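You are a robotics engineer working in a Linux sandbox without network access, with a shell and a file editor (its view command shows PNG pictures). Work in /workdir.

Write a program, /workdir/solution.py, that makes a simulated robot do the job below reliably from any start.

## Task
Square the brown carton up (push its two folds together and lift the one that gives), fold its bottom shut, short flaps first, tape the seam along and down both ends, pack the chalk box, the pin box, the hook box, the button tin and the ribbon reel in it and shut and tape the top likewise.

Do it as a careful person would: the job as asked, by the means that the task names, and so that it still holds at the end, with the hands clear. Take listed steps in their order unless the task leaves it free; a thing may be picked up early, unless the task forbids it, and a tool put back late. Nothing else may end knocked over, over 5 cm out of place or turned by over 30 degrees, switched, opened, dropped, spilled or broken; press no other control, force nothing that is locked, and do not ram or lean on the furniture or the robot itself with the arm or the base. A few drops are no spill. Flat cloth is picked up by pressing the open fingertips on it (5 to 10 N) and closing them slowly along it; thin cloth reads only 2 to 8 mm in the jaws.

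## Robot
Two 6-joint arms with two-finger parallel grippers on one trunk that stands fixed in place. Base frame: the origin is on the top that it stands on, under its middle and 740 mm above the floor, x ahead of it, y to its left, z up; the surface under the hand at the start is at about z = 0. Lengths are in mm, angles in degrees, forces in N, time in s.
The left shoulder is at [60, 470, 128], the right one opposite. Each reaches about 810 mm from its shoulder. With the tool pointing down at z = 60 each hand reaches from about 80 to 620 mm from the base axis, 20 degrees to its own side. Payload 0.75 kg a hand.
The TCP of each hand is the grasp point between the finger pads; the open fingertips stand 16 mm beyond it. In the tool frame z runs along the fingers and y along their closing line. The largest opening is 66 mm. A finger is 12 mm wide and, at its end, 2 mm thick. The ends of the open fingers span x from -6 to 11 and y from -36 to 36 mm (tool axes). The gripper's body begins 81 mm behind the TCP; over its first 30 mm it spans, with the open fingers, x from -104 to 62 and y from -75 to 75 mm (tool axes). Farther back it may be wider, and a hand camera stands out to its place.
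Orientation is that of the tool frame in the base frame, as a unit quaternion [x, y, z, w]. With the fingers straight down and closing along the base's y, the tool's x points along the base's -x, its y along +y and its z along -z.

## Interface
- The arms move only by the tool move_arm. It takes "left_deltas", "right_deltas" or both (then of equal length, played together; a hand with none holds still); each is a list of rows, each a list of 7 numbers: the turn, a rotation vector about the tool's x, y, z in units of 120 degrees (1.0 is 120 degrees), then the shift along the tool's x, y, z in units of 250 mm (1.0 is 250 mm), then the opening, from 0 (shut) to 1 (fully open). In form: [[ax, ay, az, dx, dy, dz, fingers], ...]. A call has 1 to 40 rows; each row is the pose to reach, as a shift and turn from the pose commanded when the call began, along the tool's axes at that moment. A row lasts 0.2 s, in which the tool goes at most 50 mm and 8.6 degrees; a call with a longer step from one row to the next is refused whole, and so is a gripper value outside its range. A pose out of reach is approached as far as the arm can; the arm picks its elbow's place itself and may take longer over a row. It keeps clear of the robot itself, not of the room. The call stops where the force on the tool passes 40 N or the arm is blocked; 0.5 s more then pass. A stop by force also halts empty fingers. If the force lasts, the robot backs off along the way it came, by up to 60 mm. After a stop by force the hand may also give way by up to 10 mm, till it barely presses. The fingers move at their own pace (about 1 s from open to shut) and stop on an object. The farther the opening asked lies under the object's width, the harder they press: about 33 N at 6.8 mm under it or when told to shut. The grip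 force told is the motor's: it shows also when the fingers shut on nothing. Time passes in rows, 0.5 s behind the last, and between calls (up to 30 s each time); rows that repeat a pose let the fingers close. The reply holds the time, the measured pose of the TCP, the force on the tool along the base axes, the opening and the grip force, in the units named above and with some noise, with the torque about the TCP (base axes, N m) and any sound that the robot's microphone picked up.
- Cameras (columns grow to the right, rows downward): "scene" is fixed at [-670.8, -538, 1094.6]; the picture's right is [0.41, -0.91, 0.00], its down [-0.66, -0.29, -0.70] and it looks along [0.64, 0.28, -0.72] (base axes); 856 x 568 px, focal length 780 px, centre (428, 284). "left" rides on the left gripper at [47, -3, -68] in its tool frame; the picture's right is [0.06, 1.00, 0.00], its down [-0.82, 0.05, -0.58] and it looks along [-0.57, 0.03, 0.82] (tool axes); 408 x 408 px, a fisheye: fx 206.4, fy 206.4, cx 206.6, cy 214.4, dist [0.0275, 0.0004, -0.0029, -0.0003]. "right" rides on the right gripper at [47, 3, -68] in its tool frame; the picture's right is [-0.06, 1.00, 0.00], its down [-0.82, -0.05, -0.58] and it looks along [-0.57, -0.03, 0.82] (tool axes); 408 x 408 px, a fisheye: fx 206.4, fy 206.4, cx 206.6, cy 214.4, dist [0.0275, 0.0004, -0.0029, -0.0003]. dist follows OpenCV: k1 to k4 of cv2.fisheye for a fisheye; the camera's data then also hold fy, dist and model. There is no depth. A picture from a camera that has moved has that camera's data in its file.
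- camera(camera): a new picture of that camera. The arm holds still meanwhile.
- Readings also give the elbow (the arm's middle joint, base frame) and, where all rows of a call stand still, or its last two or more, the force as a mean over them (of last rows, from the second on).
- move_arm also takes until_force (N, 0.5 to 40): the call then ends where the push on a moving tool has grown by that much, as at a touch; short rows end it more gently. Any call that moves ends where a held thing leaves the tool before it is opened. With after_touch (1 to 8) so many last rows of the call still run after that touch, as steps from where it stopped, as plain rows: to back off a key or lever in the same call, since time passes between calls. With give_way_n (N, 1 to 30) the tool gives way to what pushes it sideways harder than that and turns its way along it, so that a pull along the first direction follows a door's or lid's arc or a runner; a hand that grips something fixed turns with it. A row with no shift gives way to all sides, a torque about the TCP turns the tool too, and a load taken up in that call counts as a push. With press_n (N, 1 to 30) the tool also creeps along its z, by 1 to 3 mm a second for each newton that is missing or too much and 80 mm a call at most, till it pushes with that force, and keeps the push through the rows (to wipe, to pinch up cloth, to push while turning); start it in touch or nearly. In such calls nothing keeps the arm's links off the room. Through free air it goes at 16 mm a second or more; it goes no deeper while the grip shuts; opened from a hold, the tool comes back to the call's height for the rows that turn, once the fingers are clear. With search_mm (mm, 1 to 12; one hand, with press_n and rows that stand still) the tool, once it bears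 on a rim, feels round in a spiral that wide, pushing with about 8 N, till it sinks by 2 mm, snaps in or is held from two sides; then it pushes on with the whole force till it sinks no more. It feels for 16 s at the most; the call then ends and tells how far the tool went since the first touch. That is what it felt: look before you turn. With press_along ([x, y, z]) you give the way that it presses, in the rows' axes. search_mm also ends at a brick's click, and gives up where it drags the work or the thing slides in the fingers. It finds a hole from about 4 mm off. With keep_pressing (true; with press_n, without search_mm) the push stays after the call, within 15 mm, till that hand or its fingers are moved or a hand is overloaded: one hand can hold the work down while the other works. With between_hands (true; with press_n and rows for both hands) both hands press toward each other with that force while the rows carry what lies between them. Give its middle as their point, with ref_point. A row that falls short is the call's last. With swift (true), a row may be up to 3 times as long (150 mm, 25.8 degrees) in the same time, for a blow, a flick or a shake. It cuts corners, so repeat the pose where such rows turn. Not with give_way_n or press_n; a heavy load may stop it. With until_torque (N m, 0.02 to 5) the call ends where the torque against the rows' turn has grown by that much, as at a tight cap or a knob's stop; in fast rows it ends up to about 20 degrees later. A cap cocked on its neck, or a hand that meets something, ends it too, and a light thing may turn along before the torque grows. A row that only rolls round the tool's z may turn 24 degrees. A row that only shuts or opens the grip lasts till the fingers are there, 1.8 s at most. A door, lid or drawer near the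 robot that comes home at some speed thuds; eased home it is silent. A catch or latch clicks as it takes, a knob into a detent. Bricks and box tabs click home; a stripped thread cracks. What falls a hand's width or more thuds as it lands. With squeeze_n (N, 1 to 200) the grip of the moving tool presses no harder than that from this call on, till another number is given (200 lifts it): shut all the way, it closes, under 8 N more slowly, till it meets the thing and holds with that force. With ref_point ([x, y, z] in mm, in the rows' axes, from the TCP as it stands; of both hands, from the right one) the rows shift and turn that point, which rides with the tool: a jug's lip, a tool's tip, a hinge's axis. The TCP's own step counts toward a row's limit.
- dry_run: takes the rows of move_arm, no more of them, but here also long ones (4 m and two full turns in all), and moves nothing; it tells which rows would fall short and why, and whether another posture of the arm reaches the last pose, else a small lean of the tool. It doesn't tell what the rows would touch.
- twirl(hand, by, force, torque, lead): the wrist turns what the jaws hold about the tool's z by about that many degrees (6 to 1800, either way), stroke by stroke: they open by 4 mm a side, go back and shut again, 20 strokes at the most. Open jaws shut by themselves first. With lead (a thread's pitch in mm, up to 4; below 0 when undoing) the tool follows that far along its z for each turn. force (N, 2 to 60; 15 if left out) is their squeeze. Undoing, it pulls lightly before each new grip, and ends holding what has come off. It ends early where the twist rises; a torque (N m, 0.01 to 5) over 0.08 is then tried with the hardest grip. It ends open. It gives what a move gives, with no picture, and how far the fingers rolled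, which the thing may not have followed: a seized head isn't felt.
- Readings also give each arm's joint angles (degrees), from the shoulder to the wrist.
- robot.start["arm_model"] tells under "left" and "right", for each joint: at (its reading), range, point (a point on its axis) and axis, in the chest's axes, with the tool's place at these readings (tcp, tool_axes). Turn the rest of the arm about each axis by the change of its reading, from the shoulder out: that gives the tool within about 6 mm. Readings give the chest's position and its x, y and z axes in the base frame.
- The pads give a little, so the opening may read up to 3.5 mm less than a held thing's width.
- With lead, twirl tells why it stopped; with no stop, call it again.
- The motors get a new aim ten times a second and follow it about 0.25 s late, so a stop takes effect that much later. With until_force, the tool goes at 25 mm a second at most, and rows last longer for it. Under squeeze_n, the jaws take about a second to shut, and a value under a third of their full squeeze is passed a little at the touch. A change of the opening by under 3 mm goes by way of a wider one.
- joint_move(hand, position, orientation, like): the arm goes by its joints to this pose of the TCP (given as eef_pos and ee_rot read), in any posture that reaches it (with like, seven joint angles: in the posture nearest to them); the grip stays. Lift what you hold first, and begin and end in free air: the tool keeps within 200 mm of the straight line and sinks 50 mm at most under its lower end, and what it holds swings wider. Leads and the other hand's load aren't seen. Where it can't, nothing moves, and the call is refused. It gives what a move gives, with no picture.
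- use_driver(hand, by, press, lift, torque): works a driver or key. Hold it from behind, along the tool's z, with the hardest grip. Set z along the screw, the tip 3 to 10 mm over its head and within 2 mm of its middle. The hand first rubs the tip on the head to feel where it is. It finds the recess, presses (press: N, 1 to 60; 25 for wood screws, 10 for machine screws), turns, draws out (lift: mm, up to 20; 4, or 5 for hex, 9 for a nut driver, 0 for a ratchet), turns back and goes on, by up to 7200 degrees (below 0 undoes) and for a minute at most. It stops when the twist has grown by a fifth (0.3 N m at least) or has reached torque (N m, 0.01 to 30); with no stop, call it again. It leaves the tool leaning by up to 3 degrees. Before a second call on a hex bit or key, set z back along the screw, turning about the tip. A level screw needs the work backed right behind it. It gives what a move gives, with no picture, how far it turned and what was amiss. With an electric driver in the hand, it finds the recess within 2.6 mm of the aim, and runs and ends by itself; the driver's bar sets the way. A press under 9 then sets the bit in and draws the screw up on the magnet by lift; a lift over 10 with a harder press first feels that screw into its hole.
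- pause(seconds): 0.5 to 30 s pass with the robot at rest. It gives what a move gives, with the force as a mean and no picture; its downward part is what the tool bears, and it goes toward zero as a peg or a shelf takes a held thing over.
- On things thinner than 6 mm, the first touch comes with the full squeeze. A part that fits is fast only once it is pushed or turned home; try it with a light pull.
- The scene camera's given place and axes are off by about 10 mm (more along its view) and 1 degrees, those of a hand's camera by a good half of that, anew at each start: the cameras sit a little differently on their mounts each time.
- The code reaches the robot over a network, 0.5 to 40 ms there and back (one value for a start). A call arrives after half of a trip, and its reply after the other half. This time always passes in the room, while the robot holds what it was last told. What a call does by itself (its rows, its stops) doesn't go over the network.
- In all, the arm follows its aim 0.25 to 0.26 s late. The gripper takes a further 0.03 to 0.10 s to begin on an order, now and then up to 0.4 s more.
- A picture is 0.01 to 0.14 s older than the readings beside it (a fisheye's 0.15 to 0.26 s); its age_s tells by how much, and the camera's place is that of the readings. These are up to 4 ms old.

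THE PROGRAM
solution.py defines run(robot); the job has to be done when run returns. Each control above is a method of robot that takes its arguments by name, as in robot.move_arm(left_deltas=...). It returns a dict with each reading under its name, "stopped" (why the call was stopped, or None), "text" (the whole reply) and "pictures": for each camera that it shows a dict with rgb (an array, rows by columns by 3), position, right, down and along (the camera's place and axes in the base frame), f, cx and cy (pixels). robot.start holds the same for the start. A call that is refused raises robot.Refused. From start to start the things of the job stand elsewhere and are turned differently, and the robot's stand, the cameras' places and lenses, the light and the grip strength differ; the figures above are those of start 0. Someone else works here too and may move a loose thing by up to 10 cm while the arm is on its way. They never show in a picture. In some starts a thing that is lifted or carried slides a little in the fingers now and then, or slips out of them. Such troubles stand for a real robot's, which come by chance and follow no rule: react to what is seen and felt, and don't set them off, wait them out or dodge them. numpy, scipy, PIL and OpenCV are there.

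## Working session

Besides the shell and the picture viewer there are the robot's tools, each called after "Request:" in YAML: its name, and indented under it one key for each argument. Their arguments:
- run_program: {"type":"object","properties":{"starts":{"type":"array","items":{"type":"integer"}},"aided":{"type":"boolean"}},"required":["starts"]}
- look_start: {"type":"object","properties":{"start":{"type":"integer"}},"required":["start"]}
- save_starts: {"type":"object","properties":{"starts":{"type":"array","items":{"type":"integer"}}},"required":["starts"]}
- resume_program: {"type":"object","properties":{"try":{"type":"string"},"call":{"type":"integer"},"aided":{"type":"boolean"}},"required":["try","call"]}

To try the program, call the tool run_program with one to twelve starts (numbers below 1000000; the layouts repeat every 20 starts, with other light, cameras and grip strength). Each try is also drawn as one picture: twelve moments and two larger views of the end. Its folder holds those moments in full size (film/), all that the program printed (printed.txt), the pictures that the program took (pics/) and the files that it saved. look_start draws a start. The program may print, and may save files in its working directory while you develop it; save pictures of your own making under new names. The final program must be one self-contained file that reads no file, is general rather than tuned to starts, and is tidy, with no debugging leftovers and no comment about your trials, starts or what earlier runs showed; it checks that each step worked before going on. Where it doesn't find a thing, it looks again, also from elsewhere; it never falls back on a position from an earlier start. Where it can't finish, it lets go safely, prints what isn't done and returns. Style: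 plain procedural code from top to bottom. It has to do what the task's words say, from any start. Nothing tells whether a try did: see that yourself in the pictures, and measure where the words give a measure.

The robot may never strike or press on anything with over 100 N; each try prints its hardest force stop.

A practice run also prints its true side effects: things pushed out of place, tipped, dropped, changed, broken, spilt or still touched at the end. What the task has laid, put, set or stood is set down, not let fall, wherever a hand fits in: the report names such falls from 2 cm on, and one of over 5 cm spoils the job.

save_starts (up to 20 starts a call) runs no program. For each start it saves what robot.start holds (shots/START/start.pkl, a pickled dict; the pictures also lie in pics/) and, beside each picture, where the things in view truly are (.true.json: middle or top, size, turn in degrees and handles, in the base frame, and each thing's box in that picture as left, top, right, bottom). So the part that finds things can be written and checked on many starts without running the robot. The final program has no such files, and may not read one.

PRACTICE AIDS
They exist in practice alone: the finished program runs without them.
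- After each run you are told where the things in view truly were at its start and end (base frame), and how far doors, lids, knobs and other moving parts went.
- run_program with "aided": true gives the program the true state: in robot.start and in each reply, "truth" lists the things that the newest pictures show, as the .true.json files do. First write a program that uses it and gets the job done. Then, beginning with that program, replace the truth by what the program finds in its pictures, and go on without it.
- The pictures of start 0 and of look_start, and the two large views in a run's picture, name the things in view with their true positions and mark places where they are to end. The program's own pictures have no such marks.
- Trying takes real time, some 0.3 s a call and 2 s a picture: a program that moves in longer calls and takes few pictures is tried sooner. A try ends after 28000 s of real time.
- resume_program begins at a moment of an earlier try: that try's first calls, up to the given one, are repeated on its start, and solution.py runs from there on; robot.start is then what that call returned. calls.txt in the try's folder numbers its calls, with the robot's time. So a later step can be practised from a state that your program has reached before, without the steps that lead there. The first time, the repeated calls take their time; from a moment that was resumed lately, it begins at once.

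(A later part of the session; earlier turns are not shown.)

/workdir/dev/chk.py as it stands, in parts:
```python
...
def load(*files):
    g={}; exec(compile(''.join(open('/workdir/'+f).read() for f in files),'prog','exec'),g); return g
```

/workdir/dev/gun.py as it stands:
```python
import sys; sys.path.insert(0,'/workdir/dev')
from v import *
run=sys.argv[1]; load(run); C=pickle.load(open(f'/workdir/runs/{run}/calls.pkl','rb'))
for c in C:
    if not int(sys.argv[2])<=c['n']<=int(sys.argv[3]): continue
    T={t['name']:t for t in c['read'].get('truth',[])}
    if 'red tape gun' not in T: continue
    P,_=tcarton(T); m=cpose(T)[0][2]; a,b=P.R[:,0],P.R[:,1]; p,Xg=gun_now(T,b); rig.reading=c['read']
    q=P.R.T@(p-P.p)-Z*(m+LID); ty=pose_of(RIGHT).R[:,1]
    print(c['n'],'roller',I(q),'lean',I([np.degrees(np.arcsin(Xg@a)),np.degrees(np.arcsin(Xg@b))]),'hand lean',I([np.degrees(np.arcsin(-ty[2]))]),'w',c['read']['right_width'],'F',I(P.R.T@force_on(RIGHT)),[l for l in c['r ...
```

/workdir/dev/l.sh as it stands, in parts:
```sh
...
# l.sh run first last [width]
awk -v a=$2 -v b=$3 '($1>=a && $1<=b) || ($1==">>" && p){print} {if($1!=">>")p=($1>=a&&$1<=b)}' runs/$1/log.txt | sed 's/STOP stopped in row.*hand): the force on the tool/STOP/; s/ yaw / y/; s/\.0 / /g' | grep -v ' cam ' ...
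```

```bash
cd /workdir; cat dev/c1.py dev/chk.py; ls runs | tail -15; grep -h "out of reach" -r runs/066_*/log.txt | cut -c1-330 | head -12
```

```text
import sys; sys.path.insert(0,'/workdir/dev')
import chk,numpy as np,inspect
from lay import truth,R2
def setup(s,DROOP=38,**over):
    g=chk.load('src/p1.py','src/p2.py','src/p3.py'); g.update(over); f=chk.Fake(); f.force={'left':[0,0,14],'right':[0,0,12]}; g['connect'](f); Pose=g['Pose']; placed=g['placed']; Z=g['Z']
    f.dry_run=lambda **k:{'text':''}
    T=truth(s); W=type('W',(),{})()
    if 'trimmings board' in T: b=T['trimmings board']; W.board=placed(*b['centre'][:2],b['yaw'])
    else:
        yaw=T['chalk box']['yaw']; P=np.array([T[n]['centre'][:2] for n in g['ITEMS']])@R2(yaw); W.board=placed(*(R2(yaw)@((P.max(0)+P.min(0))/2)),yaw)
    W.rel={n:Pose(W.board.R.T@(np.array(T[n]['centre'][:2]+[12])-W.board.p),W.board.R.T@g['turn'](Z,T[n]['yaw'])) for n in g['ITEMS']}
    t=T['brown carton inside']; W.sleeve=placed(*(np.array(t['top'][:2])+R2(t['yaw'])@[0,40]),t['yaw']); W.angle=2
    t=T.get('red tape gun',dict(handles=[[60,-680]],yaw=0)); W.gun=placed(*t['handles'][0][:2],t['yaw'])
    Fit=g['Fit']; g['look']=lambda h:None; g['arm_errors']=lambda v:(g['rig'].error,np.ones(2000,bool))
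    g['fit_board']=lambda *a:Fit(W.board,[],1)
    g['fit_item']=lambda v,n,near,reach:Fit(Pose(W.board.p+W.board.R@W.rel[n].p,W.board.R@W.rel[n].R),[],1) if reach>20 else Fit(near,[],1)
    g['fit_sleeve']=lambda v,near,r,s,angles:Fit(near,[89],1) if angles[0]>50 else Fit(W.sleeve,[2],1)
    g['fit_carton']=lambda v,near,r,s,m,fl,*a:Fit(near,np.r_[0,fl],1); g['fit_gun']=lambda *a:Fit(W.gun,[],1)
    def wrap(name,after=None,before=None):
        fn=g[name]
        def w(*a,**k):
            old=f.label; f.label=name+(':'+a[0] if name in('pick','place') else '')+('^' if getattr(W,'top',0) and 'p' != name[0] else '')
            if before: before(*a)
            r=fn(*a,**k); f.label=old
            if after: after(*a)
            return r
        g[name]=w
    def dragged(hand,spot,side,way,*_):
        if hand=='left': W.board=way[-1]; W.slides=getattr(W,'slides',0)+1
        elif spot[2]>30: W.gun=way[-1]
        else: W.sleeve=way[-1]
    wrap('slide',dragged); wrap('drag',lambda w,f_:setattr(W,'sleeve',g['SQUARING']) if len(w)==2 else 0); wrap('pick',lambda n,*a:W.rel.pop(n))
    k=np.radians(DROOP); ah=np.array([np.cos(k),0,np.sin(k)]); Rg=np.column_stack([ah,[0,-1,0],np.cross(ah,[0,-1,0])])
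    g['fit_grip']=lambda *a:Fit(Pose(Rg@[-50,0,-29],Rg),[],1)
    def th(hand,*a):
        g['set_jaws'](hand,0); g['rig'].taken[hand]=g['rig'].aim[hand]; f.g[hand]=22
        if hand=='right': f.extra.update(right=(chk.GUN-[50,0,0])@Rg.T)
    g['take_hold']=th; wrap('take_gun'); wrap('put_back',lambda *a:f.extra.clear())
    li=g['lies_in']; g['sample']=lambda *a:np.ones(99); g['painted']=g['project']=lambda *a:0; wrap('lies_in'); wrap('end_views')
    wrap('turn_over',lambda *a:setattr(W,'top',1))
    def sq(u,st,force):
        g['move'](right=g['shifted'](g['rig'].aim['right'],-u*32)); return True
    g['lift_fold']=lambda f:g['nudge']('right',Z*40) or True
    g['press_down']=lambda h,f:g['nudge'](h,-Z*5)
    g['squeeze_folds']=sq; g['print']=lambda *a:0
    for n in 'calibrate see_goods see_sleeve see_carton see_gun open_sleeve overbend push_past_pole stand_on_top fold_short_flaps spread_long_flaps bring_to_work fold_long_flaps hold_long_flaps tape_seam clear_carton place'.split(): wrap(n)
    return g,f,W
if __name__=='__main__':
    g,f,W=setup(*map(int,sys.argv[1:]))
    try: g['run'](f)
    finally: chk.report(f,True); print(f.calls,f.rep()['time_s'],W.slides)
"""kinematic stand-in with obstacle clearances. use: import chk; g=chk.load(); chk.start(g); call steps; chk.report()"""
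import sys,pickle,numpy as np,runpy
sys.path.insert(0,'/workdir/dev')
from col import handpts,box,Rot,rot,unit,ik,LO,HI,shoulder,L3
from lay import truth
from scipy.spatial import cKDTree
LEAF=[(np.array(t['centre'][:2]),t['yaw']) for t in (truth(s)['carton leaflet'] for s in range(20))]
WHICH=[7,15,6,8,0]
def leaf(P,which=WHICH):
    P=P[(P[:,0]>250)&(P[:,1]<0)&(P[:,2]<320)]
    best=99
    if not len(P): return best
    for s in which:
        c,yaw=LEAF[s]; R=rot([0,0,1],yaw)[:2,:2]; q=(P[:,:2]-c)@R; z=P[:,2]
        d=np.stack([np.abs(q[:,0])-210,(np.abs(q[:,1])-96.5+0.364*z)*0.94,z-265],1)
        best=min(best,(np.linalg.norm(np.maximum(d,0),axis=1)+np.minimum(d.max(1),0)).min())
    return best
def seg(P,a,b):
    t=np.clip((P-a)@(b-a)/((b-a)@(b-a)),0,1); return np.linalg.norm(P-a-t[:,None]*(b-a),axis=1)
def pole(P):
    return min((seg(P,np.array([8,18,85.]),np.array([-150,18,570.]))-23).min(),np.hypot(np.maximum(r-48,0),np.maximum(P[:,2]-64,0)).min(),np.hypot(np.maximum(r-33,0),np.maximum(P[:,2]-115,0)).min())
K=np.arange(0,6.28,0.8)
def tube(a,b,r):
    d=unit(b-a); e=unit(np.cross(d,[0.3,0.5,0.8])); f=np.cross(d,e)
    return (np.linspace(a,b,16)[:,None]+r*(np.outer(np.cos(K),e)+np.outer(np.sin(K),f))).reshape(-1,3)
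def disc(c,r,z0,z1): return np.array([[c[0]+r*np.cos(k),c[1]+r*np.sin(k),z] for k in np.arange(0,6.28,0.2) for z in np.linspace(z0,z1,5)])
GUN=np.vstack([box((-60,70),(-12,12),(-12,12)),disc((131,26.5),53,-25,25),disc((236,-34),11.5,-27,27),box((70,225),(-30,0),(-29,29))])
import functools
hp=functools.cache(handpts)
class Fake:
    class Refused(Exception): pass
    def __init__(s):
        D=np.diag([-1.,1,-1]); s.p={'left':(np.array([395.,470,225]),D),'right':(np.array([299.,-453,230]),D)}; s.g={'left':66,'right':66}
        s.force={'left':[0,0,0],'right':[0,0,0]}; s.extra={}; s.label=''; s.W={}; s.rows=0; s.calls=0; s.q={}; s.start=s.rep(); s.obst={}; s.fine=2
    def rep(s,stopped=None):
        r=dict(stopped=stopped,text='',time_s=s.rows*0.2+s.calls*0.5,pictures={c:dict(right=[1,0,0],down=[0,1,0],along=[0,0,1],position=[0,0,0]) for c in('scene','left','right')})
        for h,(p,R) in s.p.items():
            q=ik(h,p,R); q=np.zeros(6) if q is None else q
            r.update({h+'_eef_pos':list(p),h+'_ee_rot':list(Rot.from_matrix(R).as_quat()),h+'_width':s.g[h],h+'_contact_force':s.force[h],h+'_mean force':s.force[h],h+'_joint angles':list(q[:2])+[0]+list(q[2:])})
        return r
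    def camera(s,camera): return s.rep()
    def pause(s,seconds): s.rows+=seconds*5; return s.rep()
    def note(s,k,v,h):
        w=s.W.setdefault(s.label,{})
        if v<w.get(k,(999,))[0]: w[k]=(v,h[0],s.calls,np.round(s.p[h][0]).astype(int).tolist())
    def check(s,moved):
        A={}
        for h,(p,R) in s.p.items():
            H=hp(round(s.g[h]))
            if h in s.extra: H=np.vstack([H,s.extra[h]])
            H=p+H@R.T; q=ik(h,p,R); sg=-1 if h=='left' else 1
            span=np.linalg.norm(p-R[:,2]*L3-shoulder(h)); A[h]=H
            if h in moved: s.note('reach',600-span,h)
            if q is None: continue
            e=shoulder(h)+rot([0,0,1],sg*q[0])@rot([0,1,0],q[1])@[60,0,300]; A[h]=np.vstack([H,tube(e,p-R[:,2]*L3,32)])
            if h not in moved: continue
            m=np.minimum(q-LO,HI-q); s.note('q%d'%(1,2,4,5,6,7)[m.argmin()],m.min(),h); s.note('sing',q[4],h)
            if h in s.q and np.abs(q-s.q[h]).max()>60: s.note('JUMP',-np.abs(q-s.q[h]).max(),h)
            s.q[h]=q
            if h=='left': s.note('wall',104-300*np.sin(np.radians(-q[1]))*np.sin(np.radians(q[0]))-45*np.cos(np.radians(q[0])),h)
            s.note('pole',pole(A[h]),h); s.note('leaf',leaf(A[h]),h)
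            b=shoulder(h); s.note('self',min(seg(H,b*[1,1,0],b).min()-70,seg(H,b,e).min()-40),h)
            for k,f in s.obst.items(): s.note(k,f(H,h),h)
        s.note('hh',cKDTree(A['left']).query(A['right'],distance_upper_bound=40)[0].min(),moved[0])
    def move_arm(s,**k):
        s.calls+=1; p0=dict(s.p); moved=[h for h in s.p if h+'_deltas' in k]; n=len(k[moved[0]+'_deltas']); assert n<=40
        if 'until_force' in k: n=max(1,int(n*0.6))
        for i in range(n):
            s.rows+=1
            for h in moved:
                r=np.array(k[h+'_deltas'][i]); p,R=p0[h]; new=(p+R@r[3:6]*250,R@Rot.from_rotvec(np.radians(r[:3]*120)).as_matrix())
                assert np.linalg.norm(new[0]-s.p[h][0])<50 and np.degrees(Rot.from_matrix(new[1].T@s.p[h][1]).magnitude())<8.6,(s.label,h,i)
                s.p[h]=new; s.g[h]=r[6]*66
            if i%s.fine==0 or i==n-1: s.check(moved)
        return s.rep('as much as was asked' if 'until_force' in k else None)
LIM=dict(reach=25,wall=15,pole=45,leaf=15,self=15,hh=22,sing=15)
def report(f,full=False):
    for l,w in f.W.items():
        print(l,'; '.join(f"{k} {v[0]:.0f}"+(f" {v[1]}#{v[2]}{v[3]}" if full else v[1]) for k,v in w.items() if v[0]<LIM.get(k,10)))
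    f.W={}
def load(*files):
    g={}; exec(compile(''.join(open('/workdir/'+f).read() for f in files),'prog','exec'),g); return g
063_start38
064_start38
065_start38
066_start100
066_start102
066_start105
066_start107
066_start109
066_start111
066_start113
066_start114
066_start115
066_start116
066_start118
066_start119
    raise Trouble('a place is out of reach')
<run_path>.Trouble: a place is out of reach
174 stand_on_top t295 r 43,-123,224 e -157,-24,-16 F 0,0,-2 w3 | c 112,-140,114 yaw 54 v 77,-54,-36 bB=-6 lW=80  right hand out of reach, approached as far as the arm can: row 6 (row 6: the arm would meet the robot's body; short by 12.0 mm and 2.0 degrees)
176 stand_on_top t297 r 44,-120,219 e 1,3,16 F -2,0,5 w2 | c 112,-137,109 yaw 55 v 77,-53,-35 bB=-6 lW=82  right hand out of reach, approached as far as the arm can: row 4 (row 4: the arm would meet the robot's body; short by 4.0 mm and 0.0 degrees)
178 stand_on_top t300 r 44,-120,216 e 0,0,-73 F 0,1,1 w39 | c 113,-137,105 yaw 56 v 81,-53,-26 lW=82  right hand out of reach, approached as far as the arm can: row 1 (row 1: the arm would meet the robot's body; short by 25.0 mm and 0.0 degrees)
180 see_carton t301 l 232,169,165 e 29,44,-236 F 1,-1,-1 w66 | r 44,-120,216 e -156,45,-184 F -1,1,1 w66 | c 112,-135,99 yaw 56 v 82,-53,-21 lW=82  right hand out of reach, approached as far as the arm can: row 1 (row 1: the arm would meet the robot's body; short by 19.0 mm and 7.0 degrees)
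183 see_carton t318 l 240,160,167 e -4,28,-225 F -2,0,-1 w66 | r 44,-120,215 e -197,52,-178 F 0,-1,0 w66 | c 112,-135,99 yaw 57 v 82,-53,-20 lW=82  right hand out of reach, approached as far as the arm can: row 1 (row 1: the arm would meet the robot's body; short by 20.0 mm and 7.0 degrees)
186 see_carton t335 l 224,161,166 e 48,65,-248 F 2,-1,1 w66 | r 44,-120,214 e -123,36,-190 F 0,0,1 w66 | c 112,-135,99 yaw 57 v 82,-53,-20 lW=82  right hand out of reach, approached as far as the arm can: row 1 (row 1: the arm would meet the robot's body; short by 16.0 mm and 7.0 degrees)
189 see_carton t345 l 236,152,156 e -33,18,-229 F -2,1,-1 w66 | r 43,-120,214 e -222,55,-171 F 0,-1,0 w66 | c 112,-135,99 yaw 56 v 82,-53,-21 lW=82  right hand out of reach, approached as far as the arm can: row 1 (row 1: the arm would meet the robot's body; short by 18.0 mm and 7.0 degrees)
192 see_carton t356 l 225,161,151 e 6,33,-247 F 2,-2,0 w66 | r 43,-120,213 e -172,48,-185 F 0,0,0 w66 | c 112,-135,99 yaw 56 v 82,-53,-21 lW=82  right hand out of reach, approached as far as the arm can: row 1 (row 1: the arm would meet the robot's body; short by 18.0 mm and 7.0 degrees)
195 see_carton t367 l 217,166,151 e 15,42,-249 F 2,-2,1 w66 | r 43,-120,213 e -156,44,-187 F 0,0,0 w66 | c 112,-135,99 yaw 57 v 82,-53,-21 lW=82  right hand out of reach, approached as far as the arm can: row 1 (row 1: the arm would meet the robot's body; short by 19.0 mm and 7.0 degrees)
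    raise Trouble('a place is out of reach')
```

```bash
cd /workdir; grep -h "stretched" -r runs/066_*/log.txt | cut -c1-420 | head -8; echo; for s in 100 102 105 107 109 111 113 114 115 116 118 119; do echo -n "$s: "; grep -h "see carton" runs/066_start$s/log.txt | sed 's/>> *//' | cut -c1-70 | sed -n '2,5p' | tr '\n' '|'; echo; done; python3 - <<'E'
import pickle
for s in (100,102,105,107,109,111,113,114,115,116,118,119):
    F=pickle.load(open(f'/workdir/runs/066_start{s}/fits.pkl','rb'))
    import numpy as np
    for f in F:
        if 'push_past' in f['label']: p,R=f['fit'][0]; print(s,np.round(p),round(np.degrees(np.arctan2(R[1,0],R[0,0]))),f['fit'][1], 'near',np.round(f['near'][0]))
E
```

```text
250 tape_seam t452 r 324,24,348 e 20,-5,-24 F 3,-1,-6 w22 | in 204,-17,161 yaw -165.0 bB=90 fB=90 lB=91 rB=92  right hand out of reach, approached as far as the arm can: row 2 (row 2: the arm is stretched; short by 4.0 mm and 0.0 degrees)
251 tape_seam t453 r 324,24,348 e 7,-9,-39 F 6,2,-2 w22 | in 204,-17,161 yaw -165.0 bB=90 fB=90 lB=91 rB=92  right hand out of reach, approached as far as the arm can: row 1 (row 1: the arm is stretched; short by 5.0 mm and 0.0 degrees)
252 tape_seam t454 r 323,24,348 e 7,-9,-53 F 4,1,-5 w22 | in 204,-17,161 yaw -165.0 bB=90 fB=90 lB=91 rB=92  right hand out of reach, approached as far as the arm can: row 1 (row 1: the arm is stretched; short by 5.0 mm and 0.0 degrees)
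253 tape_seam t455 r 323,24,349 e 6,-9,-67 F 5,1,-4 w22 | in 204,-17,161 yaw -165.0 bB=90 fB=90 lB=91 rB=92  right hand out of reach, approached as far as the arm can: row 1 (row 1: the arm is stretched; short by 5.0 mm and 0.0 degrees)
254 tape_seam t456 r 323,24,349 e 6,-9,-83 F 5,2,-5 w22 | in 204,-17,161 yaw -165.0 bB=90 fB=90 lB=91 rB=92  right hand out of reach, approached as far as the arm can: row 1 (row 1: the arm is stretched; short by 5.0 mm and 0.0 degrees)
255 tape_seam t456 r 323,24,350 e 6,-9,-97 F 6,3,-4 w22 | in 204,-17,161 yaw -165.0 bB=90 fB=90 lB=91 rB=92  right hand out of reach, approached as far as the arm can: row 1 (row 1: the arm is stretched; short by 4.0 mm and 0.0 degrees)
256 tape_seam t457 r 323,24,349 e 6,-9,-112 F 5,3,-2 w22 | in 204,-17,161 yaw -165.0 bB=90 fB=90 lB=91 rB=92  right hand out of reach, approached as far as the arm can: row 1 (row 1: the arm is stretched; short by 5.0 mm and 0.0 degrees)
257 tape_seam t458 r 323,24,346 e 6,-9,-130 F 7,3,-4 w22 | in 204,-17,161 yaw -165.0 bB=90 fB=90 lB=91 rB=92  right hand out of reach, approached as far as the arm can: row 1 (row 1: the arm is stretched; short by 4.0 mm and 0.0 degrees)

100: 94 see carton err -1,3,0 m0.61 pics 1 val 2 true 2|115 see carton err 3,3,-1 m0.60 pics 1 val 2 true 2|130 see carton err 1,3,-1 m0.58 pics 1 val 2 true 2|172 see carton err 1,6,-1 m0.73 pics 1 val 91 true 93|
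102: 73 see carton err 5,3,2 m0.63 pics 1 val 2 true 2|93 see carton err 4,3,1 m0.62 pics 1 val 2 true 2|134 see carton err 7,-3,0 m0.60 pics 1 val 94 true 93|141 see carton err 5,-4,0 m0.76 pics 1 val 77 true 75|
105: 82 see carton err -2,4,0 m0.71 pics 1 val 2 true 2|101 see carton err -1,4,0 m0.67 pics 2 val 2 true 2|118 see carton err -1,5,0 m0.65 pics 1 val 2 true 2|160 see carton err 0,3,-1 m0.68 pics 1 val 93 true 93|
107: 83 see carton err -3,1,-1 m0.63 pics 1 val 2 true 2|125 see carton err -3,1,-1 m0.78 pics 1 val 93 true 93|132 see carton err -4,2,-1 m0.75 pics 1 val 85 true 85|147 see carton err 1,-3,1 m0.77 pics 2 val 4,1,1,0,0 true -3 1 -1 -0 0|
109: 89 see carton err -1,2,2 m0.66 pics 1 val 2 true 2|110 see carton err -2,5,0 m0.61 pics 1 val 2 true 2|154 see carton err 18,31,0 m0.74 pics 2 val 80 true 93 BAD|161 see carton err 1,14,1 m0.75 pics 1 val 71 true 75 BAD|
111: 82 see carton err 2,1,1 m0.71 pics 1 val 2 true 2|103 see carton err 2,3,1 m0.64 pics 1 val 2 true 2|144 see carton err 9,4,1 m0.63 pics 1 val 90 true 93|151 see carton err 4,-2,1 m0.77 pics 1 val 77 true 76|
113: 74 see carton err -2,4,1 m0.71 pics 1 val 2 true 2|94 see carton err 0,4,0 m0.71 pics 1 val 2 true 2|136 see carton err 4,5,-1 m0.67 pics 1 val 91 true 93|143 see carton err 9,10,0 m0.77 pics 1 val 70 true 74 BAD|
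114: 78 see carton err -3,1,1 m0.73 pics 1 val 2 true 2|99 see carton err -4,3,0 m0.64 pics 1 val 2 true 2|140 see carton err -1,-1,0 m0.78 pics 1 val 93 true 93|147 see carton err 2,4,0 m0.77 pics 1 val 73 true 75|
115: 78 see carton err -3,-4,0 m0.61 pics 1 val 2 true 2|99 see carton err 0,-1,0 m0.66 pics 1 val 2 true 2|139 see carton err 3,-4,-1 m0.71 pics 1 val 93 true 93|146 see carton err 6,3,-1 m0.77 pics 1 val 69 true 72|
116: 80 see carton err -2,3,-1 m0.64 pics 1 val 2 true 2|100 see carton err -1,3,-1 m0.59 pics 1 val 2 true 2|141 see carton err 1,0,0 m0.71 pics 1 val 93 true 93|148 see carton err 13,15,0 m0.73 pics 1 val 77 true 85 BAD|
118: 95 see carton err -3,2,0 m0.57 pics 1 val 2 true 2|137 see carton err -1,5,-1 m0.68 pics 1 val 90 true 93|144 see carton err 11,13,0 m0.75 pics 1 val 79 true 85 BAD|159 see carton err 0,-1,3 m0.80 pics 2 val 6,0,0,0,0 true -5 0 -2 0 0|
119: 87 see carton err 1,-1,1 m0.57 pics 1 val 2 true 2|108 see carton err 3,0,0 m0.63 pics 1 val 2 true 2|149 see carton err 4,-2,0 m0.69 pics 1 val 93 true 93|156 see carton err 10,5,0 m0.77 pics 1 val 70 true 74 BAD|
100 [ 129. -146.    0.] -123 [80.4866729] near [ 110. -160.    0.]
102 [ 120. -152.    0.] -124 [76.7792485] near [ 117. -160.    0.]
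105 [ 117. -142.    0.] -123 [71.32949455] near [ 103. -160.    0.]
107 [ 117. -155.    0.] -124 [84.69253078] near [ 114. -160.    0.]
109 [ 127. -139.    0.] -122 [71.39002107] near [ 119. -160.    0.]
111 [ 122. -153.    0.] -123 [76.71722171] near [ 119. -160.    0.]
113 [ 134. -143.    0.] -121 [70.21687055] near [ 119. -160.    0.]
114 [ 127. -145.    0.] -121 [72.92770966] near [ 119. -160.    0.]
115 [ 122. -146.    0.] -125 [69.1920965] near [ 111. -160.    0.]
116 [ 137. -142.    0.] -124 [77.38639209] near [ 123. -160.    0.]
118 [ 129. -146.    0.] -125 [78.5093228] near [ 112. -160.    0.]
119 [ 127. -144.    0.] -122 [70.10544126] near [ 112. -160.    0.]
```

```bash
cd /workdir; grep -n "push_past_pole\|stand_on_top\|overbend" runs/066_start115/log.txt | cut -c1-200 | head -50
```

```text
147:130 overbend t204 r 131,-110,168 e -8,-2,16 F -6,-13,22 w0 | c 194,-25,82 yaw 57 v 84,-54,0 lW=93  
148:131 overbend t207 l 304,170,170 e 0,2,-8 F 1,0,-2 w0 | c 196,-23,78 yaw 57 v 84,-54,0 lW=94  
149:132 overbend t209 r 162,-64,155 e -1,4,18 F 1,4,21 w0 | in 160,-6,78 yaw -123.0 lW=114  
150:133 overbend t212 r 177,-36,125 e -20,-26,50 F 3,8,6 w0 | in 151,-17,79 yaw -124.0 lW=135 STOP stopped in row 12 (right hand): the force on the tool change 
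151:134 overbend t237 l 304,170,171 e 0,0,0 F -1,0,0 w0 | r 177,-37,125 e 0,-1,0 F 1,2,2 w0 | in 151,-18,79 yaw -124.0 lW=135  
152:135 overbend t242 r 104,-162,170 e 2,-2,-3 F 0,4,0 w0 | c 173,-62,79 yaw 56 v 83,-56,0 lW=93  
153:136 overbend t243 r 95,-179,249 e 2,-1,-5 F 0,1,-2 w0 | c 173,-61,79 yaw 56 v 83,-56,0 lW=93  
154:137 sceneoverbend cam scene c 173,-61,79 yaw 56 v 83,-56,0 lW=93
155:>> 130-137 overbend t243 c 173,-61,79 yaw 56 v 83,-56,0 lW=93
159:140 push_past_pole t250 l 268,68,106 e -1,2,-1 F -2,3,-1 w66 | c 173,-62,79 yaw 56 v 83,-56,0 lW=93  
160:141 push_past_pole t252 l 260,48,50 e 3,-1,4 F 1,0,1 w66 | c 173,-62,79 yaw 56 v 83,-56,0 lW=93  
161:142 push_past_pole t253 l 258,47,46 e 0,-2,-1 F 1,1,2 w66 | c 173,-62,79 yaw 56 v 83,-56,0 lW=93  
162:143 push_past_pole t256 l 182,-53,43 e -1,3,-4 F -1,3,1 w66 | in 83,-127,79 yaw -124.0 lW=72  
163:144 push_past_pole t258 l 241,173,154 e -2,-1,-3 F 3,-1,0 w66 | in 83,-127,79 yaw -124.0 lW=72  
165:146 push_past_pole/see_sleeve cam right in 83,-127,79 yaw -124.0 lW=72
167:147 scenepush_past_pole cam scene in 83,-127,79 yaw -124.0 lW=72
168:>> 140-147 push_past_pole t260 in 83,-127,79 yaw -124.0 lW=72
169:148 stand_on_top t264 r -71,-191,210 e -1,-1,1 F 0,-1,1 w66 | in 83,-127,79 yaw -124.0 lW=72  
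170:149 stand_on_top t265 r -68,-155,161 e 2,-5,2 F 1,-2,0 w66 | in 83,-127,79 yaw -124.0 lW=72  
171:150 stand_on_top t266 r -72,-149,159 e -2,0,-1 F 2,-3,1 w66 | in 83,-127,79 yaw -124.0 lW=72  
172:151 stand_on_top t268 r -5,-146,140 e -3,3,-5 F -2,3,0 w66 | in 83,-127,79 yaw -124.0 lW=72  
173:152 stand_on_top t270 r -5,-147,150 e -3,2,5 F -3,-2,13 w7 | in 82,-125,79 yaw -124.0 bB=-3 lW=71  
174:153 stand_on_top t272 r 40,-129,213 e -161,-30,-27 F 0,0,-2 w3 | in 99,-99,122 yaw -126.0 bB=-6 lW=74  right hand out of reach, approached as far as the arm can: row 5 (row 5: the arm would meet t
175:154 stand_on_top t273 r 40,-129,213 e 0,0,0 F -1,0,-2 w3 | in 99,-99,123 yaw -126.0 bB=-6 lW=74  
176:155 stand_on_top t274 r 39,-127,213 e 0,2,19 F -2,1,0 w3 | in 97,-98,121 yaw -125.0 bB=-6 lW=75  right hand out of reach, approached as far as the arm can: row 2 (row 2: the arm would meet the rob
177:156 stand_on_top t276 r 39,-127,212 e 0,0,0 F -3,1,0 w40 | in 92,-99,112 yaw -124.0 lW=77  
178:157 stand_on_top t277 r 39,-127,276 e 0,1,-7 F 0,1,-2 w40 | in 79,-100,163 yaw -150.0 lW=77  
179:158 scenestand_on_top cam scene in 79,-100,163 yaw -150.0 lW=77
180:>> 148-158 stand_on_top t277 in 79,-100,163 yaw -150.0 lW=77
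```

```bash
cd /workdir; export OMP_NUM_THREADS=1; for s in 100 102 107; do a=$(grep -m1 " tape_seam t" runs/066_start$s/log.txt | cut -d' ' -f1); echo "== $s from $a"; python3 dev/gun.py 066_start$s $a $((a+22)) | cut -c1-130; grep " tape_seam t" runs/066_start$s/log.txt | head -22 | cut -c1-95; done
```

```text
== 100 from 301
301 roller -20.2 -330.0  99.1 lean   7.1 -15.3 hand lean  12.3 w 21.9 F   1.1  -0.2  -1.1 []
302 roller   6.4 -226.8 138.4 lean  28.7  -0.5 hand lean  28.8 w 21.9 F   2.2   0.5  -0.1 []
303 roller   5.2 -224.4 138.1 lean  28.5   0.0 hand lean  28.7 w 21.9 F   0.8   0.3  -1.3 []
304 roller   5.2 -223.3 138.0 lean  28.5   0.1 hand lean  28.7 w 21.9 F   1.5  -0.5  -1.8 []
305 roller   3.5 -222.4 137.4 lean  28.0   0.3 hand lean  28.7 w 21.9 F   1.5   0.1  -2.2 []
306 roller   4.9 -222.4 136.9 lean  28.4   0.3 hand lean  28.7 w 21.9 F   0.7   0.2  -2.4 []
307 roller   4.7 -221.7 136.9 lean  28.4   0.2 hand lean  28.7 w 21.9 F   0.3  -0.1  -3.7 []
308 roller 147.8  -3.1 -45.9 lean  15.2  -1.1 hand lean  15.2 w 21.9 F  -4.5  -2.0  -5.7 []
310 roller 134.8   4.9 -37.4 lean  11.4  -0.8 hand lean  11.3 w 21.9 F  -3.8  -3.2  -7.4 []
311 roller 124.3  -1.4 -36.7 lean   8.1  -0.6 hand lean   8.2 w 21.9 F  -1.9  -3.1  -7.2 []
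312 roller 126.5   2.6 -48.6 lean   9.9  -0.4 hand lean   7.3 w 22.3 F  10.3   3.4  -2.1 ['heard: rip']
313 roller 127.0   4.3 -23.5 lean  11.0  -0.0 hand lean   8.1 w 22.3 F   0.1  -3.9  -7.8 ['heard: rip']
314 roller 124.4   6.9  -9.6 lean  10.2   0.1 hand lean   7.9 w 22.3 F  -0.1  -2.8  -8.0 ['heard: rip']
315 roller 117.9  15.1   6.3 lean   6.9   0.3 hand lean   5.1 w 21.7 F  -4.0  -3.4  -8.3 []
316 roller 126.6  12.5  -5.7 lean   9.7   0.3 hand lean   7.4 w 21.7 F  10.2   4.6   2.0 []
317 roller 124.6   6.0 -30.9 lean  13.1  -0.7 hand lean  11.3 w 21.7 F   9.9   3.8  -0.8 ['heard: rip']
318 roller 133.0  22.7 -29.4 lean  26.3   2.7 hand lean  16.4 w 24.7 F  16.0   4.6  -2.4 []
319 roller 131.3  23.2 -28.1 lean  24.1   2.3 hand lean  14.8 w 24.7 F   9.0   1.6   0.6 []
320 roller 131.5  23.4 -28.2 lean  24.1   2.3 hand lean  14.8 w 24.7 F   9.5   1.3   2.5 []
321 roller 130.9  30.2 -25.1 lean  24.4   1.9 hand lean  14.6 w 24.7 F   8.2   1.2  -0.2 []
323 roller  -3.8 121.3   5.6 lean  51.6  17.4 hand lean  35.7 w 21.9 F  -3.5   1.9  -2.3 ['heard: rip']
301 tape_seam t550 r 267,-288,450 e 6,-3,-9 F 1,0,-1 w22 | in 200,-19,161 yaw -165.0 bB=83 fB=8
302 tape_seam t552 r 209,-246,486 e 7,-3,-8 F 2,1,0 w22 | in 200,-19,161 yaw -165.0 bB=83 fB=85
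303 tape_seam t553 l 125,-41,188 e 0,-1,6 F -2,-2,10 w50 | in 200,-20,161 yaw -165.0 bB=88 fB=9
304 tape_seam t554 l 125,-42,187 e 0,-1,10 F -2,-2,12 w50 | in 200,-20,161 yaw -165.0 bB=88 fB=
305 tape_seam t554 l 126,-42,188 e 0,-2,13 F -1,-2,12 w50 | in 200,-21,161 yaw -165.0 bB=88 fB=
306 tape_seam t555 l 126,-42,188 e 0,-2,16 F -1,-2,14 w50 | in 200,-21,161 yaw -165.0 bB=88 fB=
307 tape_seam t556 l 126,-42,188 e 1,-2,19 F -2,0,16 w50 | in 201,-21,161 yaw -165.0 bB=88 fB=9
308 tape_seam t559 r 332,17,310 e 1,-3,-17 F -4,-3,-6 w22 | in 201,-21,161 yaw -165.0 bB=88 fB=
310 tape_seam t561 r 330,23,320 e 1,-2,-17 F -3,-4,-7 w22 | in 201,-21,161 yaw -165.0 bB=88 fB=
311 tape_seam t563 r 332,17,321 e 13,-7,-15 F -1,-4,-7 w22 | in 201,-21,161 yaw -165.0 bB=88 fB
312 tape_seam t564 r 328,19,309 e 26,-6,-27 F 9,6,-2 w22 | in 201,-21,161 yaw -165.0 bB=88 fB=9
313 tape_seam t565 r 324,19,335 e 21,-9,-16 F 1,-4,-8 w22 | in 201,-21,161 yaw -165.0 bB=88 fB=
314 tape_seam t567 r 324,21,349 e 21,-8,-16 F 1,-3,-8 w22 | in 200,-21,161 yaw -165.0 bB=88 fB=
315 tape_seam t568 r 326,30,364 e 9,-2,-16 F -3,-4,-8 w22 | in 201,-21,161 yaw -165.0 bB=87 fB=
316 tape_seam t570 r 326,27,352 e 21,0,-26 F 9,7,2 w22 | in 201,-21,161 yaw -165.0 bB=87 fB=90 
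317 tape_seam t571 r 315,20,326 e 25,-3,-27 F 8,6,-1 w22 | in 200,-21,161 yaw -165.0 bB=87 fB=9
318 tape_seam t575 r 260,-4,323 e 49,-9,-19 F 15,7,-2 w25 | in 178,-33,162 yaw -172.0 bB=87 fB=
319 tape_seam t580 l 173,48,204 e -2,2,5 F 0,0,1 w30 | c 162,-36,124 yaw 10 v 2,0,-100 bB=53 fB
320 tape_seam t580 l 174,46,196 e 0,-1,-2 F -1,1,1 w30 | c 161,-36,124 yaw 10 v 3,0,-100 bB=53 
321 tape_seam t582 l 179,40,187 e 4,-7,26 F 0,6,22 w30 | c 163,-42,121 yaw 8 v 0,0,-100 bB=53 f
323 tape_seam t590 r 47,-35,307 e 1,3,-14 F 0,4,-2 w22 | in 51,-175,161 yaw 118.0 bB=53 fB=54 l
324 tape_seam t596 r -28,-68,278 e 37,5,3 F 11,3,6 w28 | in -607,-436,-661 yaw 73.0   heard: sn
== 102 from 277
277 roller -25.1 -326.5  99.0 lean   5.7 -16.1 hand lean  11.7 w 21.8 F   2.0   1.0  -1.7 []
278 roller   4.1 -223.3 136.3 lean  28.0  -2.1 hand lean  28.0 w 21.8 F   1.2   0.1  -2.4 []
279 roller   5.1 -220.1 136.3 lean  28.1  -1.5 hand lean  28.0 w 21.8 F   1.6   0.9  -1.6 []
280 roller   4.9 -220.1 136.6 lean  28.1  -1.5 hand lean  28.0 w 21.8 F   1.0  -0.2  -3.2 []
281 roller   4.7 -219.4 136.6 lean  28.1  -1.6 hand lean  28.2 w 21.8 F   1.0  -1.0  -2.5 []
282 roller   5.4 -218.8 136.6 lean  28.1  -1.4 hand lean  28.2 w 21.8 F   0.5   0.3  -2.7 []
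283 roller   5.2 -218.2 136.6 lean  28.1  -1.5 hand lean  28.2 w 21.8 F   1.1  -0.1  -3.0 []
284 roller 153.4  -2.7 -51.0 lean  14.9  -2.1 hand lean  14.9 w 21.8 F  -4.4  -3.0  -6.8 []
286 roller 138.8  -1.0 -41.2 lean  10.8  -2.9 hand lean  10.6 w 21.8 F  -4.6  -2.4  -6.6 []
287 roller 127.5  -3.5 -41.5 lean   8.0  -2.8 hand lean   7.3 w 21.8 F  -2.1  -3.4  -6.4 []
288 roller 127.0  -2.3 -53.4 lean   8.8  -3.0 hand lean   6.5 w 21.8 F  10.4   3.3  -2.3 ['heard: rip']
289 roller 125.2   4.1 -26.5 lean   9.4  -2.0 hand lean   7.5 w 21.8 F  -0.3  -3.5  -7.5 ['heard: rip']
290 roller 125.5   5.0 -11.5 lean   9.4  -2.0 hand lean   7.5 w 21.8 F  -0.6  -2.9  -7.8 ['heard: rip']
291 roller 121.3  10.0   2.6 lean   6.7  -2.6 hand lean   4.6 w 21.8 F  -3.5  -3.8  -8.6 []
292 roller 126.2   9.3 -11.5 lean   8.7  -2.4 hand lean   6.6 w 21.8 F   9.3   4.6  -0.6 ['heard: rip']
293 roller 124.9   1.8 -36.7 lean  12.4  -3.3 hand lean  10.5 w 21.8 F   9.7   3.3  -0.7 ['heard: rip']
294 roller 131.9  14.1 -35.9 lean  25.6  -0.4 hand lean  15.8 w 24.3 F  14.9   3.6  -3.6 []
295 roller 133.5  14.8 -34.0 lean  24.9  -1.2 hand lean  13.9 w 24.3 F   9.6   1.4   0.4 []
296 roller 131.3  13.5 -34.8 lean  24.3  -1.6 hand lean  13.9 w 24.3 F  10.2   1.2   0.7 []
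297 roller 132.4  19.5 -33.0 lean  24.6  -1.9 hand lean  13.9 w 24.3 F   9.6   1.8  -1.8 []
299 roller  27.6  36.0   8.1 lean  56.8   1.1 hand lean  38.9 w 28.4 F   1.2   3.1   2.7 ['heard: rip, snap, rip']
277 tape_seam t498 r 269,-287,449 e 7,-1,-10 F 2,2,-2 w22 | c 201,-21,121 yaw 15 v 0,0,-100 bB=
278 tape_seam t499 r 211,-244,486 e 7,1,-10 F 1,0,-2 w22 | c 201,-21,121 yaw 15 v 0,0,-100 bB=8
279 tape_seam t500 l 128,-37,191 e 0,-1,9 F 0,-1,8 w50 | c 201,-21,122 yaw 15 v 0,0,-100 bB=83 
280 tape_seam t501 l 128,-38,188 e 0,-1,10 F -2,-2,8 w50 | c 201,-22,121 yaw 15 v 0,0,-100 bB=8
281 tape_seam t501 l 128,-38,186 e 1,-2,13 F -2,-1,12 w50 | c 201,-22,121 yaw 15 v 0,0,-100 bB=
282 tape_seam t502 l 128,-38,186 e 1,-2,16 F -2,0,13 w50 | c 201,-23,121 yaw 15 v 0,0,-100 bB=8
283 tape_seam t503 l 129,-39,186 e 1,-3,19 F -1,-1,16 w50 | c 201,-23,121 yaw 15 v 0,0,-100 bB=
284 tape_seam t506 r 337,17,308 e 4,-1,-21 F -4,-4,-7 w22 | c 201,-23,121 yaw 15 v 0,0,-100 bB=
286 tape_seam t509 r 334,21,318 e 4,-1,-20 F -4,-4,-7 w22 | c 201,-23,121 yaw 15 v 0,0,-100 bB=
287 tape_seam t510 r 333,17,318 e 13,-4,-20 F -1,-4,-6 w22 | c 201,-23,121 yaw 15 v 0,0,-100 bB
288 tape_seam t511 r 330,18,307 e 26,-4,-31 F 9,6,-2 w22 | c 201,-24,121 yaw 15 v 0,0,-100 bB=8
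289 tape_seam t513 r 326,20,333 e 21,-7,-19 F 1,-4,-8 w22 | c 201,-24,121 yaw 15 v 0,0,-100 bB=
290 tape_seam t514 r 326,21,348 e 21,-6,-19 F 0,-3,-8 w22 | c 201,-24,121 yaw 15 v 0,0,-100 bB=
291 tape_seam t516 r 329,29,362 e 11,-1,-20 F -2,-5,-9 w22 | c 201,-23,121 yaw 15 v 0,0,-100 bB
292 tape_seam t517 r 327,28,348 e 20,3,-33 F 8,7,-1 w22 | c 201,-23,121 yaw 15 v 0,0,-100 bB=87
293 tape_seam t519 r 316,20,322 e 24,-1,-30 F 8,6,-1 w22 | c 201,-23,121 yaw 15 v 0,0,-100 bB=8
294 tape_seam t522 r 263,-5,319 e 49,-8,-23 F 14,6,-4 w24 | c 181,-33,121 yaw 10 v 0,0,-100 bB=
295 tape_seam t527 l 176,47,206 e -1,0,7 F 0,0,2 w30 | c 165,-38,124 yaw 13 v 2,0,-100 bB=88 fB
296 tape_seam t528 l 179,47,198 e 2,0,-1 F -1,0,2 w30 | c 165,-38,124 yaw 12 v 2,0,-100 bB=88 f
297 tape_seam t530 l 181,41,185 e 4,-5,23 F 0,1,19 w30 | c 165,-43,121 yaw 11 v 0,0,-100 bB=88 
299 tape_seam t537 r 54,-35,312 e 6,4,-9 F 1,3,3 w28 | c 165,-45,121 yaw 10 v 0,0,-100 bB=88 fB
300 tape_seam t544 r -61,-73,272 e 2,1,-2 F -2,0,4 w24 | c 165,-45,121 yaw 10 v 0,0,-100 bB=88 
== 107 from 240
240 roller  -3.0 -290.5  95.2 lean  14.1  -7.1 hand lean  14.7 w 21.6 F   1.3   0.4  -2.0 []
241 roller   3.5 -198.1 129.9 lean  27.5   5.9 hand lean  27.4 w 21.6 F   1.4   0.5  -0.9 []
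242 roller 146.0  25.3 -69.0 lean  14.8   5.8 hand lean  14.6 w 21.6 F  -0.3  -0.2  -3.2 []
244 roller 131.6 -12.5 -63.3 lean  10.9  -1.9 hand lean  10.4 w 21.6 F  -3.1  -1.8  -6.5 []
245 roller 127.3 -14.2 -64.4 lean   9.5  -2.7 hand lean   7.2 w 21.7 F  -0.5  -3.2  -7.0 []
246 roller 127.0 -11.2 -71.2 lean  10.5  -3.1 hand lean   6.5 w 22.1 F   7.5   1.4  -3.0 []
247 roller 126.2   0.5 -48.4 lean  10.9  -1.9 hand lean   6.9 w 22.1 F   1.3  -3.5  -7.1 ['heard: rip']
248 roller 126.1   0.1 -33.3 lean  10.7  -2.5 hand lean   6.7 w 22.1 F   1.2  -3.8  -8.4 ['heard: rip']
249 roller 126.3   1.3 -20.3 lean  10.9  -2.5 hand lean   6.9 w 22.1 F   1.6  -2.9  -8.0 ['heard: rip']
250 roller 124.1   0.7 -16.3 lean  10.7  -2.5 hand lean   7.1 w 22.1 F   2.6  -1.8  -5.8 []
251 roller 124.1   0.7 -16.3 lean  10.7  -2.5 hand lean   7.1 w 22.1 F   6.0   0.6  -2.3 []
252 roller 126.7   1.6 -16.2 lean  11.6  -2.1 hand lean   7.1 w 22.2 F   4.3  -0.6  -5.4 []
253 roller 126.7   1.4 -15.2 lean  11.6  -2.1 hand lean   7.2 w 22.2 F   4.9  -0.1  -4.5 []
254 roller 126.1  -0.9 -15.1 lean  11.5  -2.7 hand lean   7.0 w 22.2 F   5.3   0.1  -5.1 []
255 roller 126.1  -0.9 -15.1 lean  11.5  -2.7 hand lean   7.0 w 22.2 F   6.9   1.1  -3.5 []
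256 roller 126.1  -0.9 -15.1 lean  11.5  -2.7 hand lean   7.0 w 22.2 F   6.1   1.6  -2.4 []
257 roller 125.1  -0.8 -18.2 lean  11.2  -2.6 hand lean   6.6 w 22.3 F   7.3   1.2  -4.4 []
258 roller 125.9  -1.2 -24.0 lean  11.3  -3.2 hand lean   6.2 w 22.7 F   6.8   0.7  -5.3 ['heard: rip']
240 tape_seam t436 r 260,-278,454 e 7,0,-12 F 1,1,-2 w22 | in 204,-17,161 yaw -165.0 bB=90 fB=9
241 tape_seam t438 r 209,-240,483 e 6,3,-14 F 1,1,-1 w22 | in 204,-17,161 yaw -165.0 bB=90 fB=9
242 tape_seam t442 r 329,23,292 e -2,3,-17 F 0,0,-3 w22 | c 205,-16,121 yaw 15 v 0,0,-100 bB=90
244 tape_seam t444 r 332,10,298 e 0,1,-22 F -2,-3,-6 w22 | c 205,-16,121 yaw 15 v 0,0,-100 bB=9
245 tape_seam t446 r 332,11,298 e 11,-5,-21 F 0,-3,-7 w22 | c 205,-16,121 yaw 15 v 0,0,-100 bB=
246 tape_seam t447 r 328,15,291 e 24,-6,-28 F 7,3,-3 w22 | c 205,-16,121 yaw 15 v 0,0,-100 bB=9
247 tape_seam t449 r 324,21,314 e 20,-7,-20 F 2,-3,-7 w22 | in 204,-17,161 yaw -165.0 bB=90 fB=
248 tape_seam t450 r 324,23,329 e 20,-6,-20 F 2,-3,-8 w22 | in 204,-17,161 yaw -165.0 bB=90 fB=
249 tape_seam t451 r 323,25,343 e 20,-5,-21 F 2,-2,-8 w22 | in 204,-17,161 yaw -165.0 bB=90 fB=
250 tape_seam t452 r 324,24,348 e 20,-5,-24 F 3,-1,-6 w22 | in 204,-17,161 yaw -165.0 bB=90 fB=
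251 tape_seam t453 r 324,24,348 e 7,-9,-39 F 6,2,-2 w22 | in 204,-17,161 yaw -165.0 bB=90 fB=90
252 tape_seam t454 r 323,24,348 e 7,-9,-53 F 4,1,-5 w22 | in 204,-17,161 yaw -165.0 bB=90 fB=90
253 tape_seam t455 r 323,24,349 e 6,-9,-67 F 5,1,-4 w22 | in 204,-17,161 yaw -165.0 bB=90 fB=90
254 tape_seam t456 r 323,24,349 e 6,-9,-83 F 5,2,-5 w22 | in 204,-17,161 yaw -165.0 bB=90 fB=90
255 tape_seam t456 r 323,24,350 e 6,-9,-97 F 6,3,-4 w22 | in 204,-17,161 yaw -165.0 bB=90 fB=90
256 tape_seam t457 r 323,24,349 e 6,-9,-112 F 5,3,-2 w22 | in 204,-17,161 yaw -165.0 bB=90 fB=9
257 tape_seam t458 r 323,24,346 e 6,-9,-130 F 7,3,-4 w22 | in 204,-17,161 yaw -165.0 bB=90 fB=9
258 tape_seam t459 r 323,25,343 e 7,-8,-149 F 6,2,-5 w23 | in 203,-17,161 yaw -165.0 bB=90 fB=9
```

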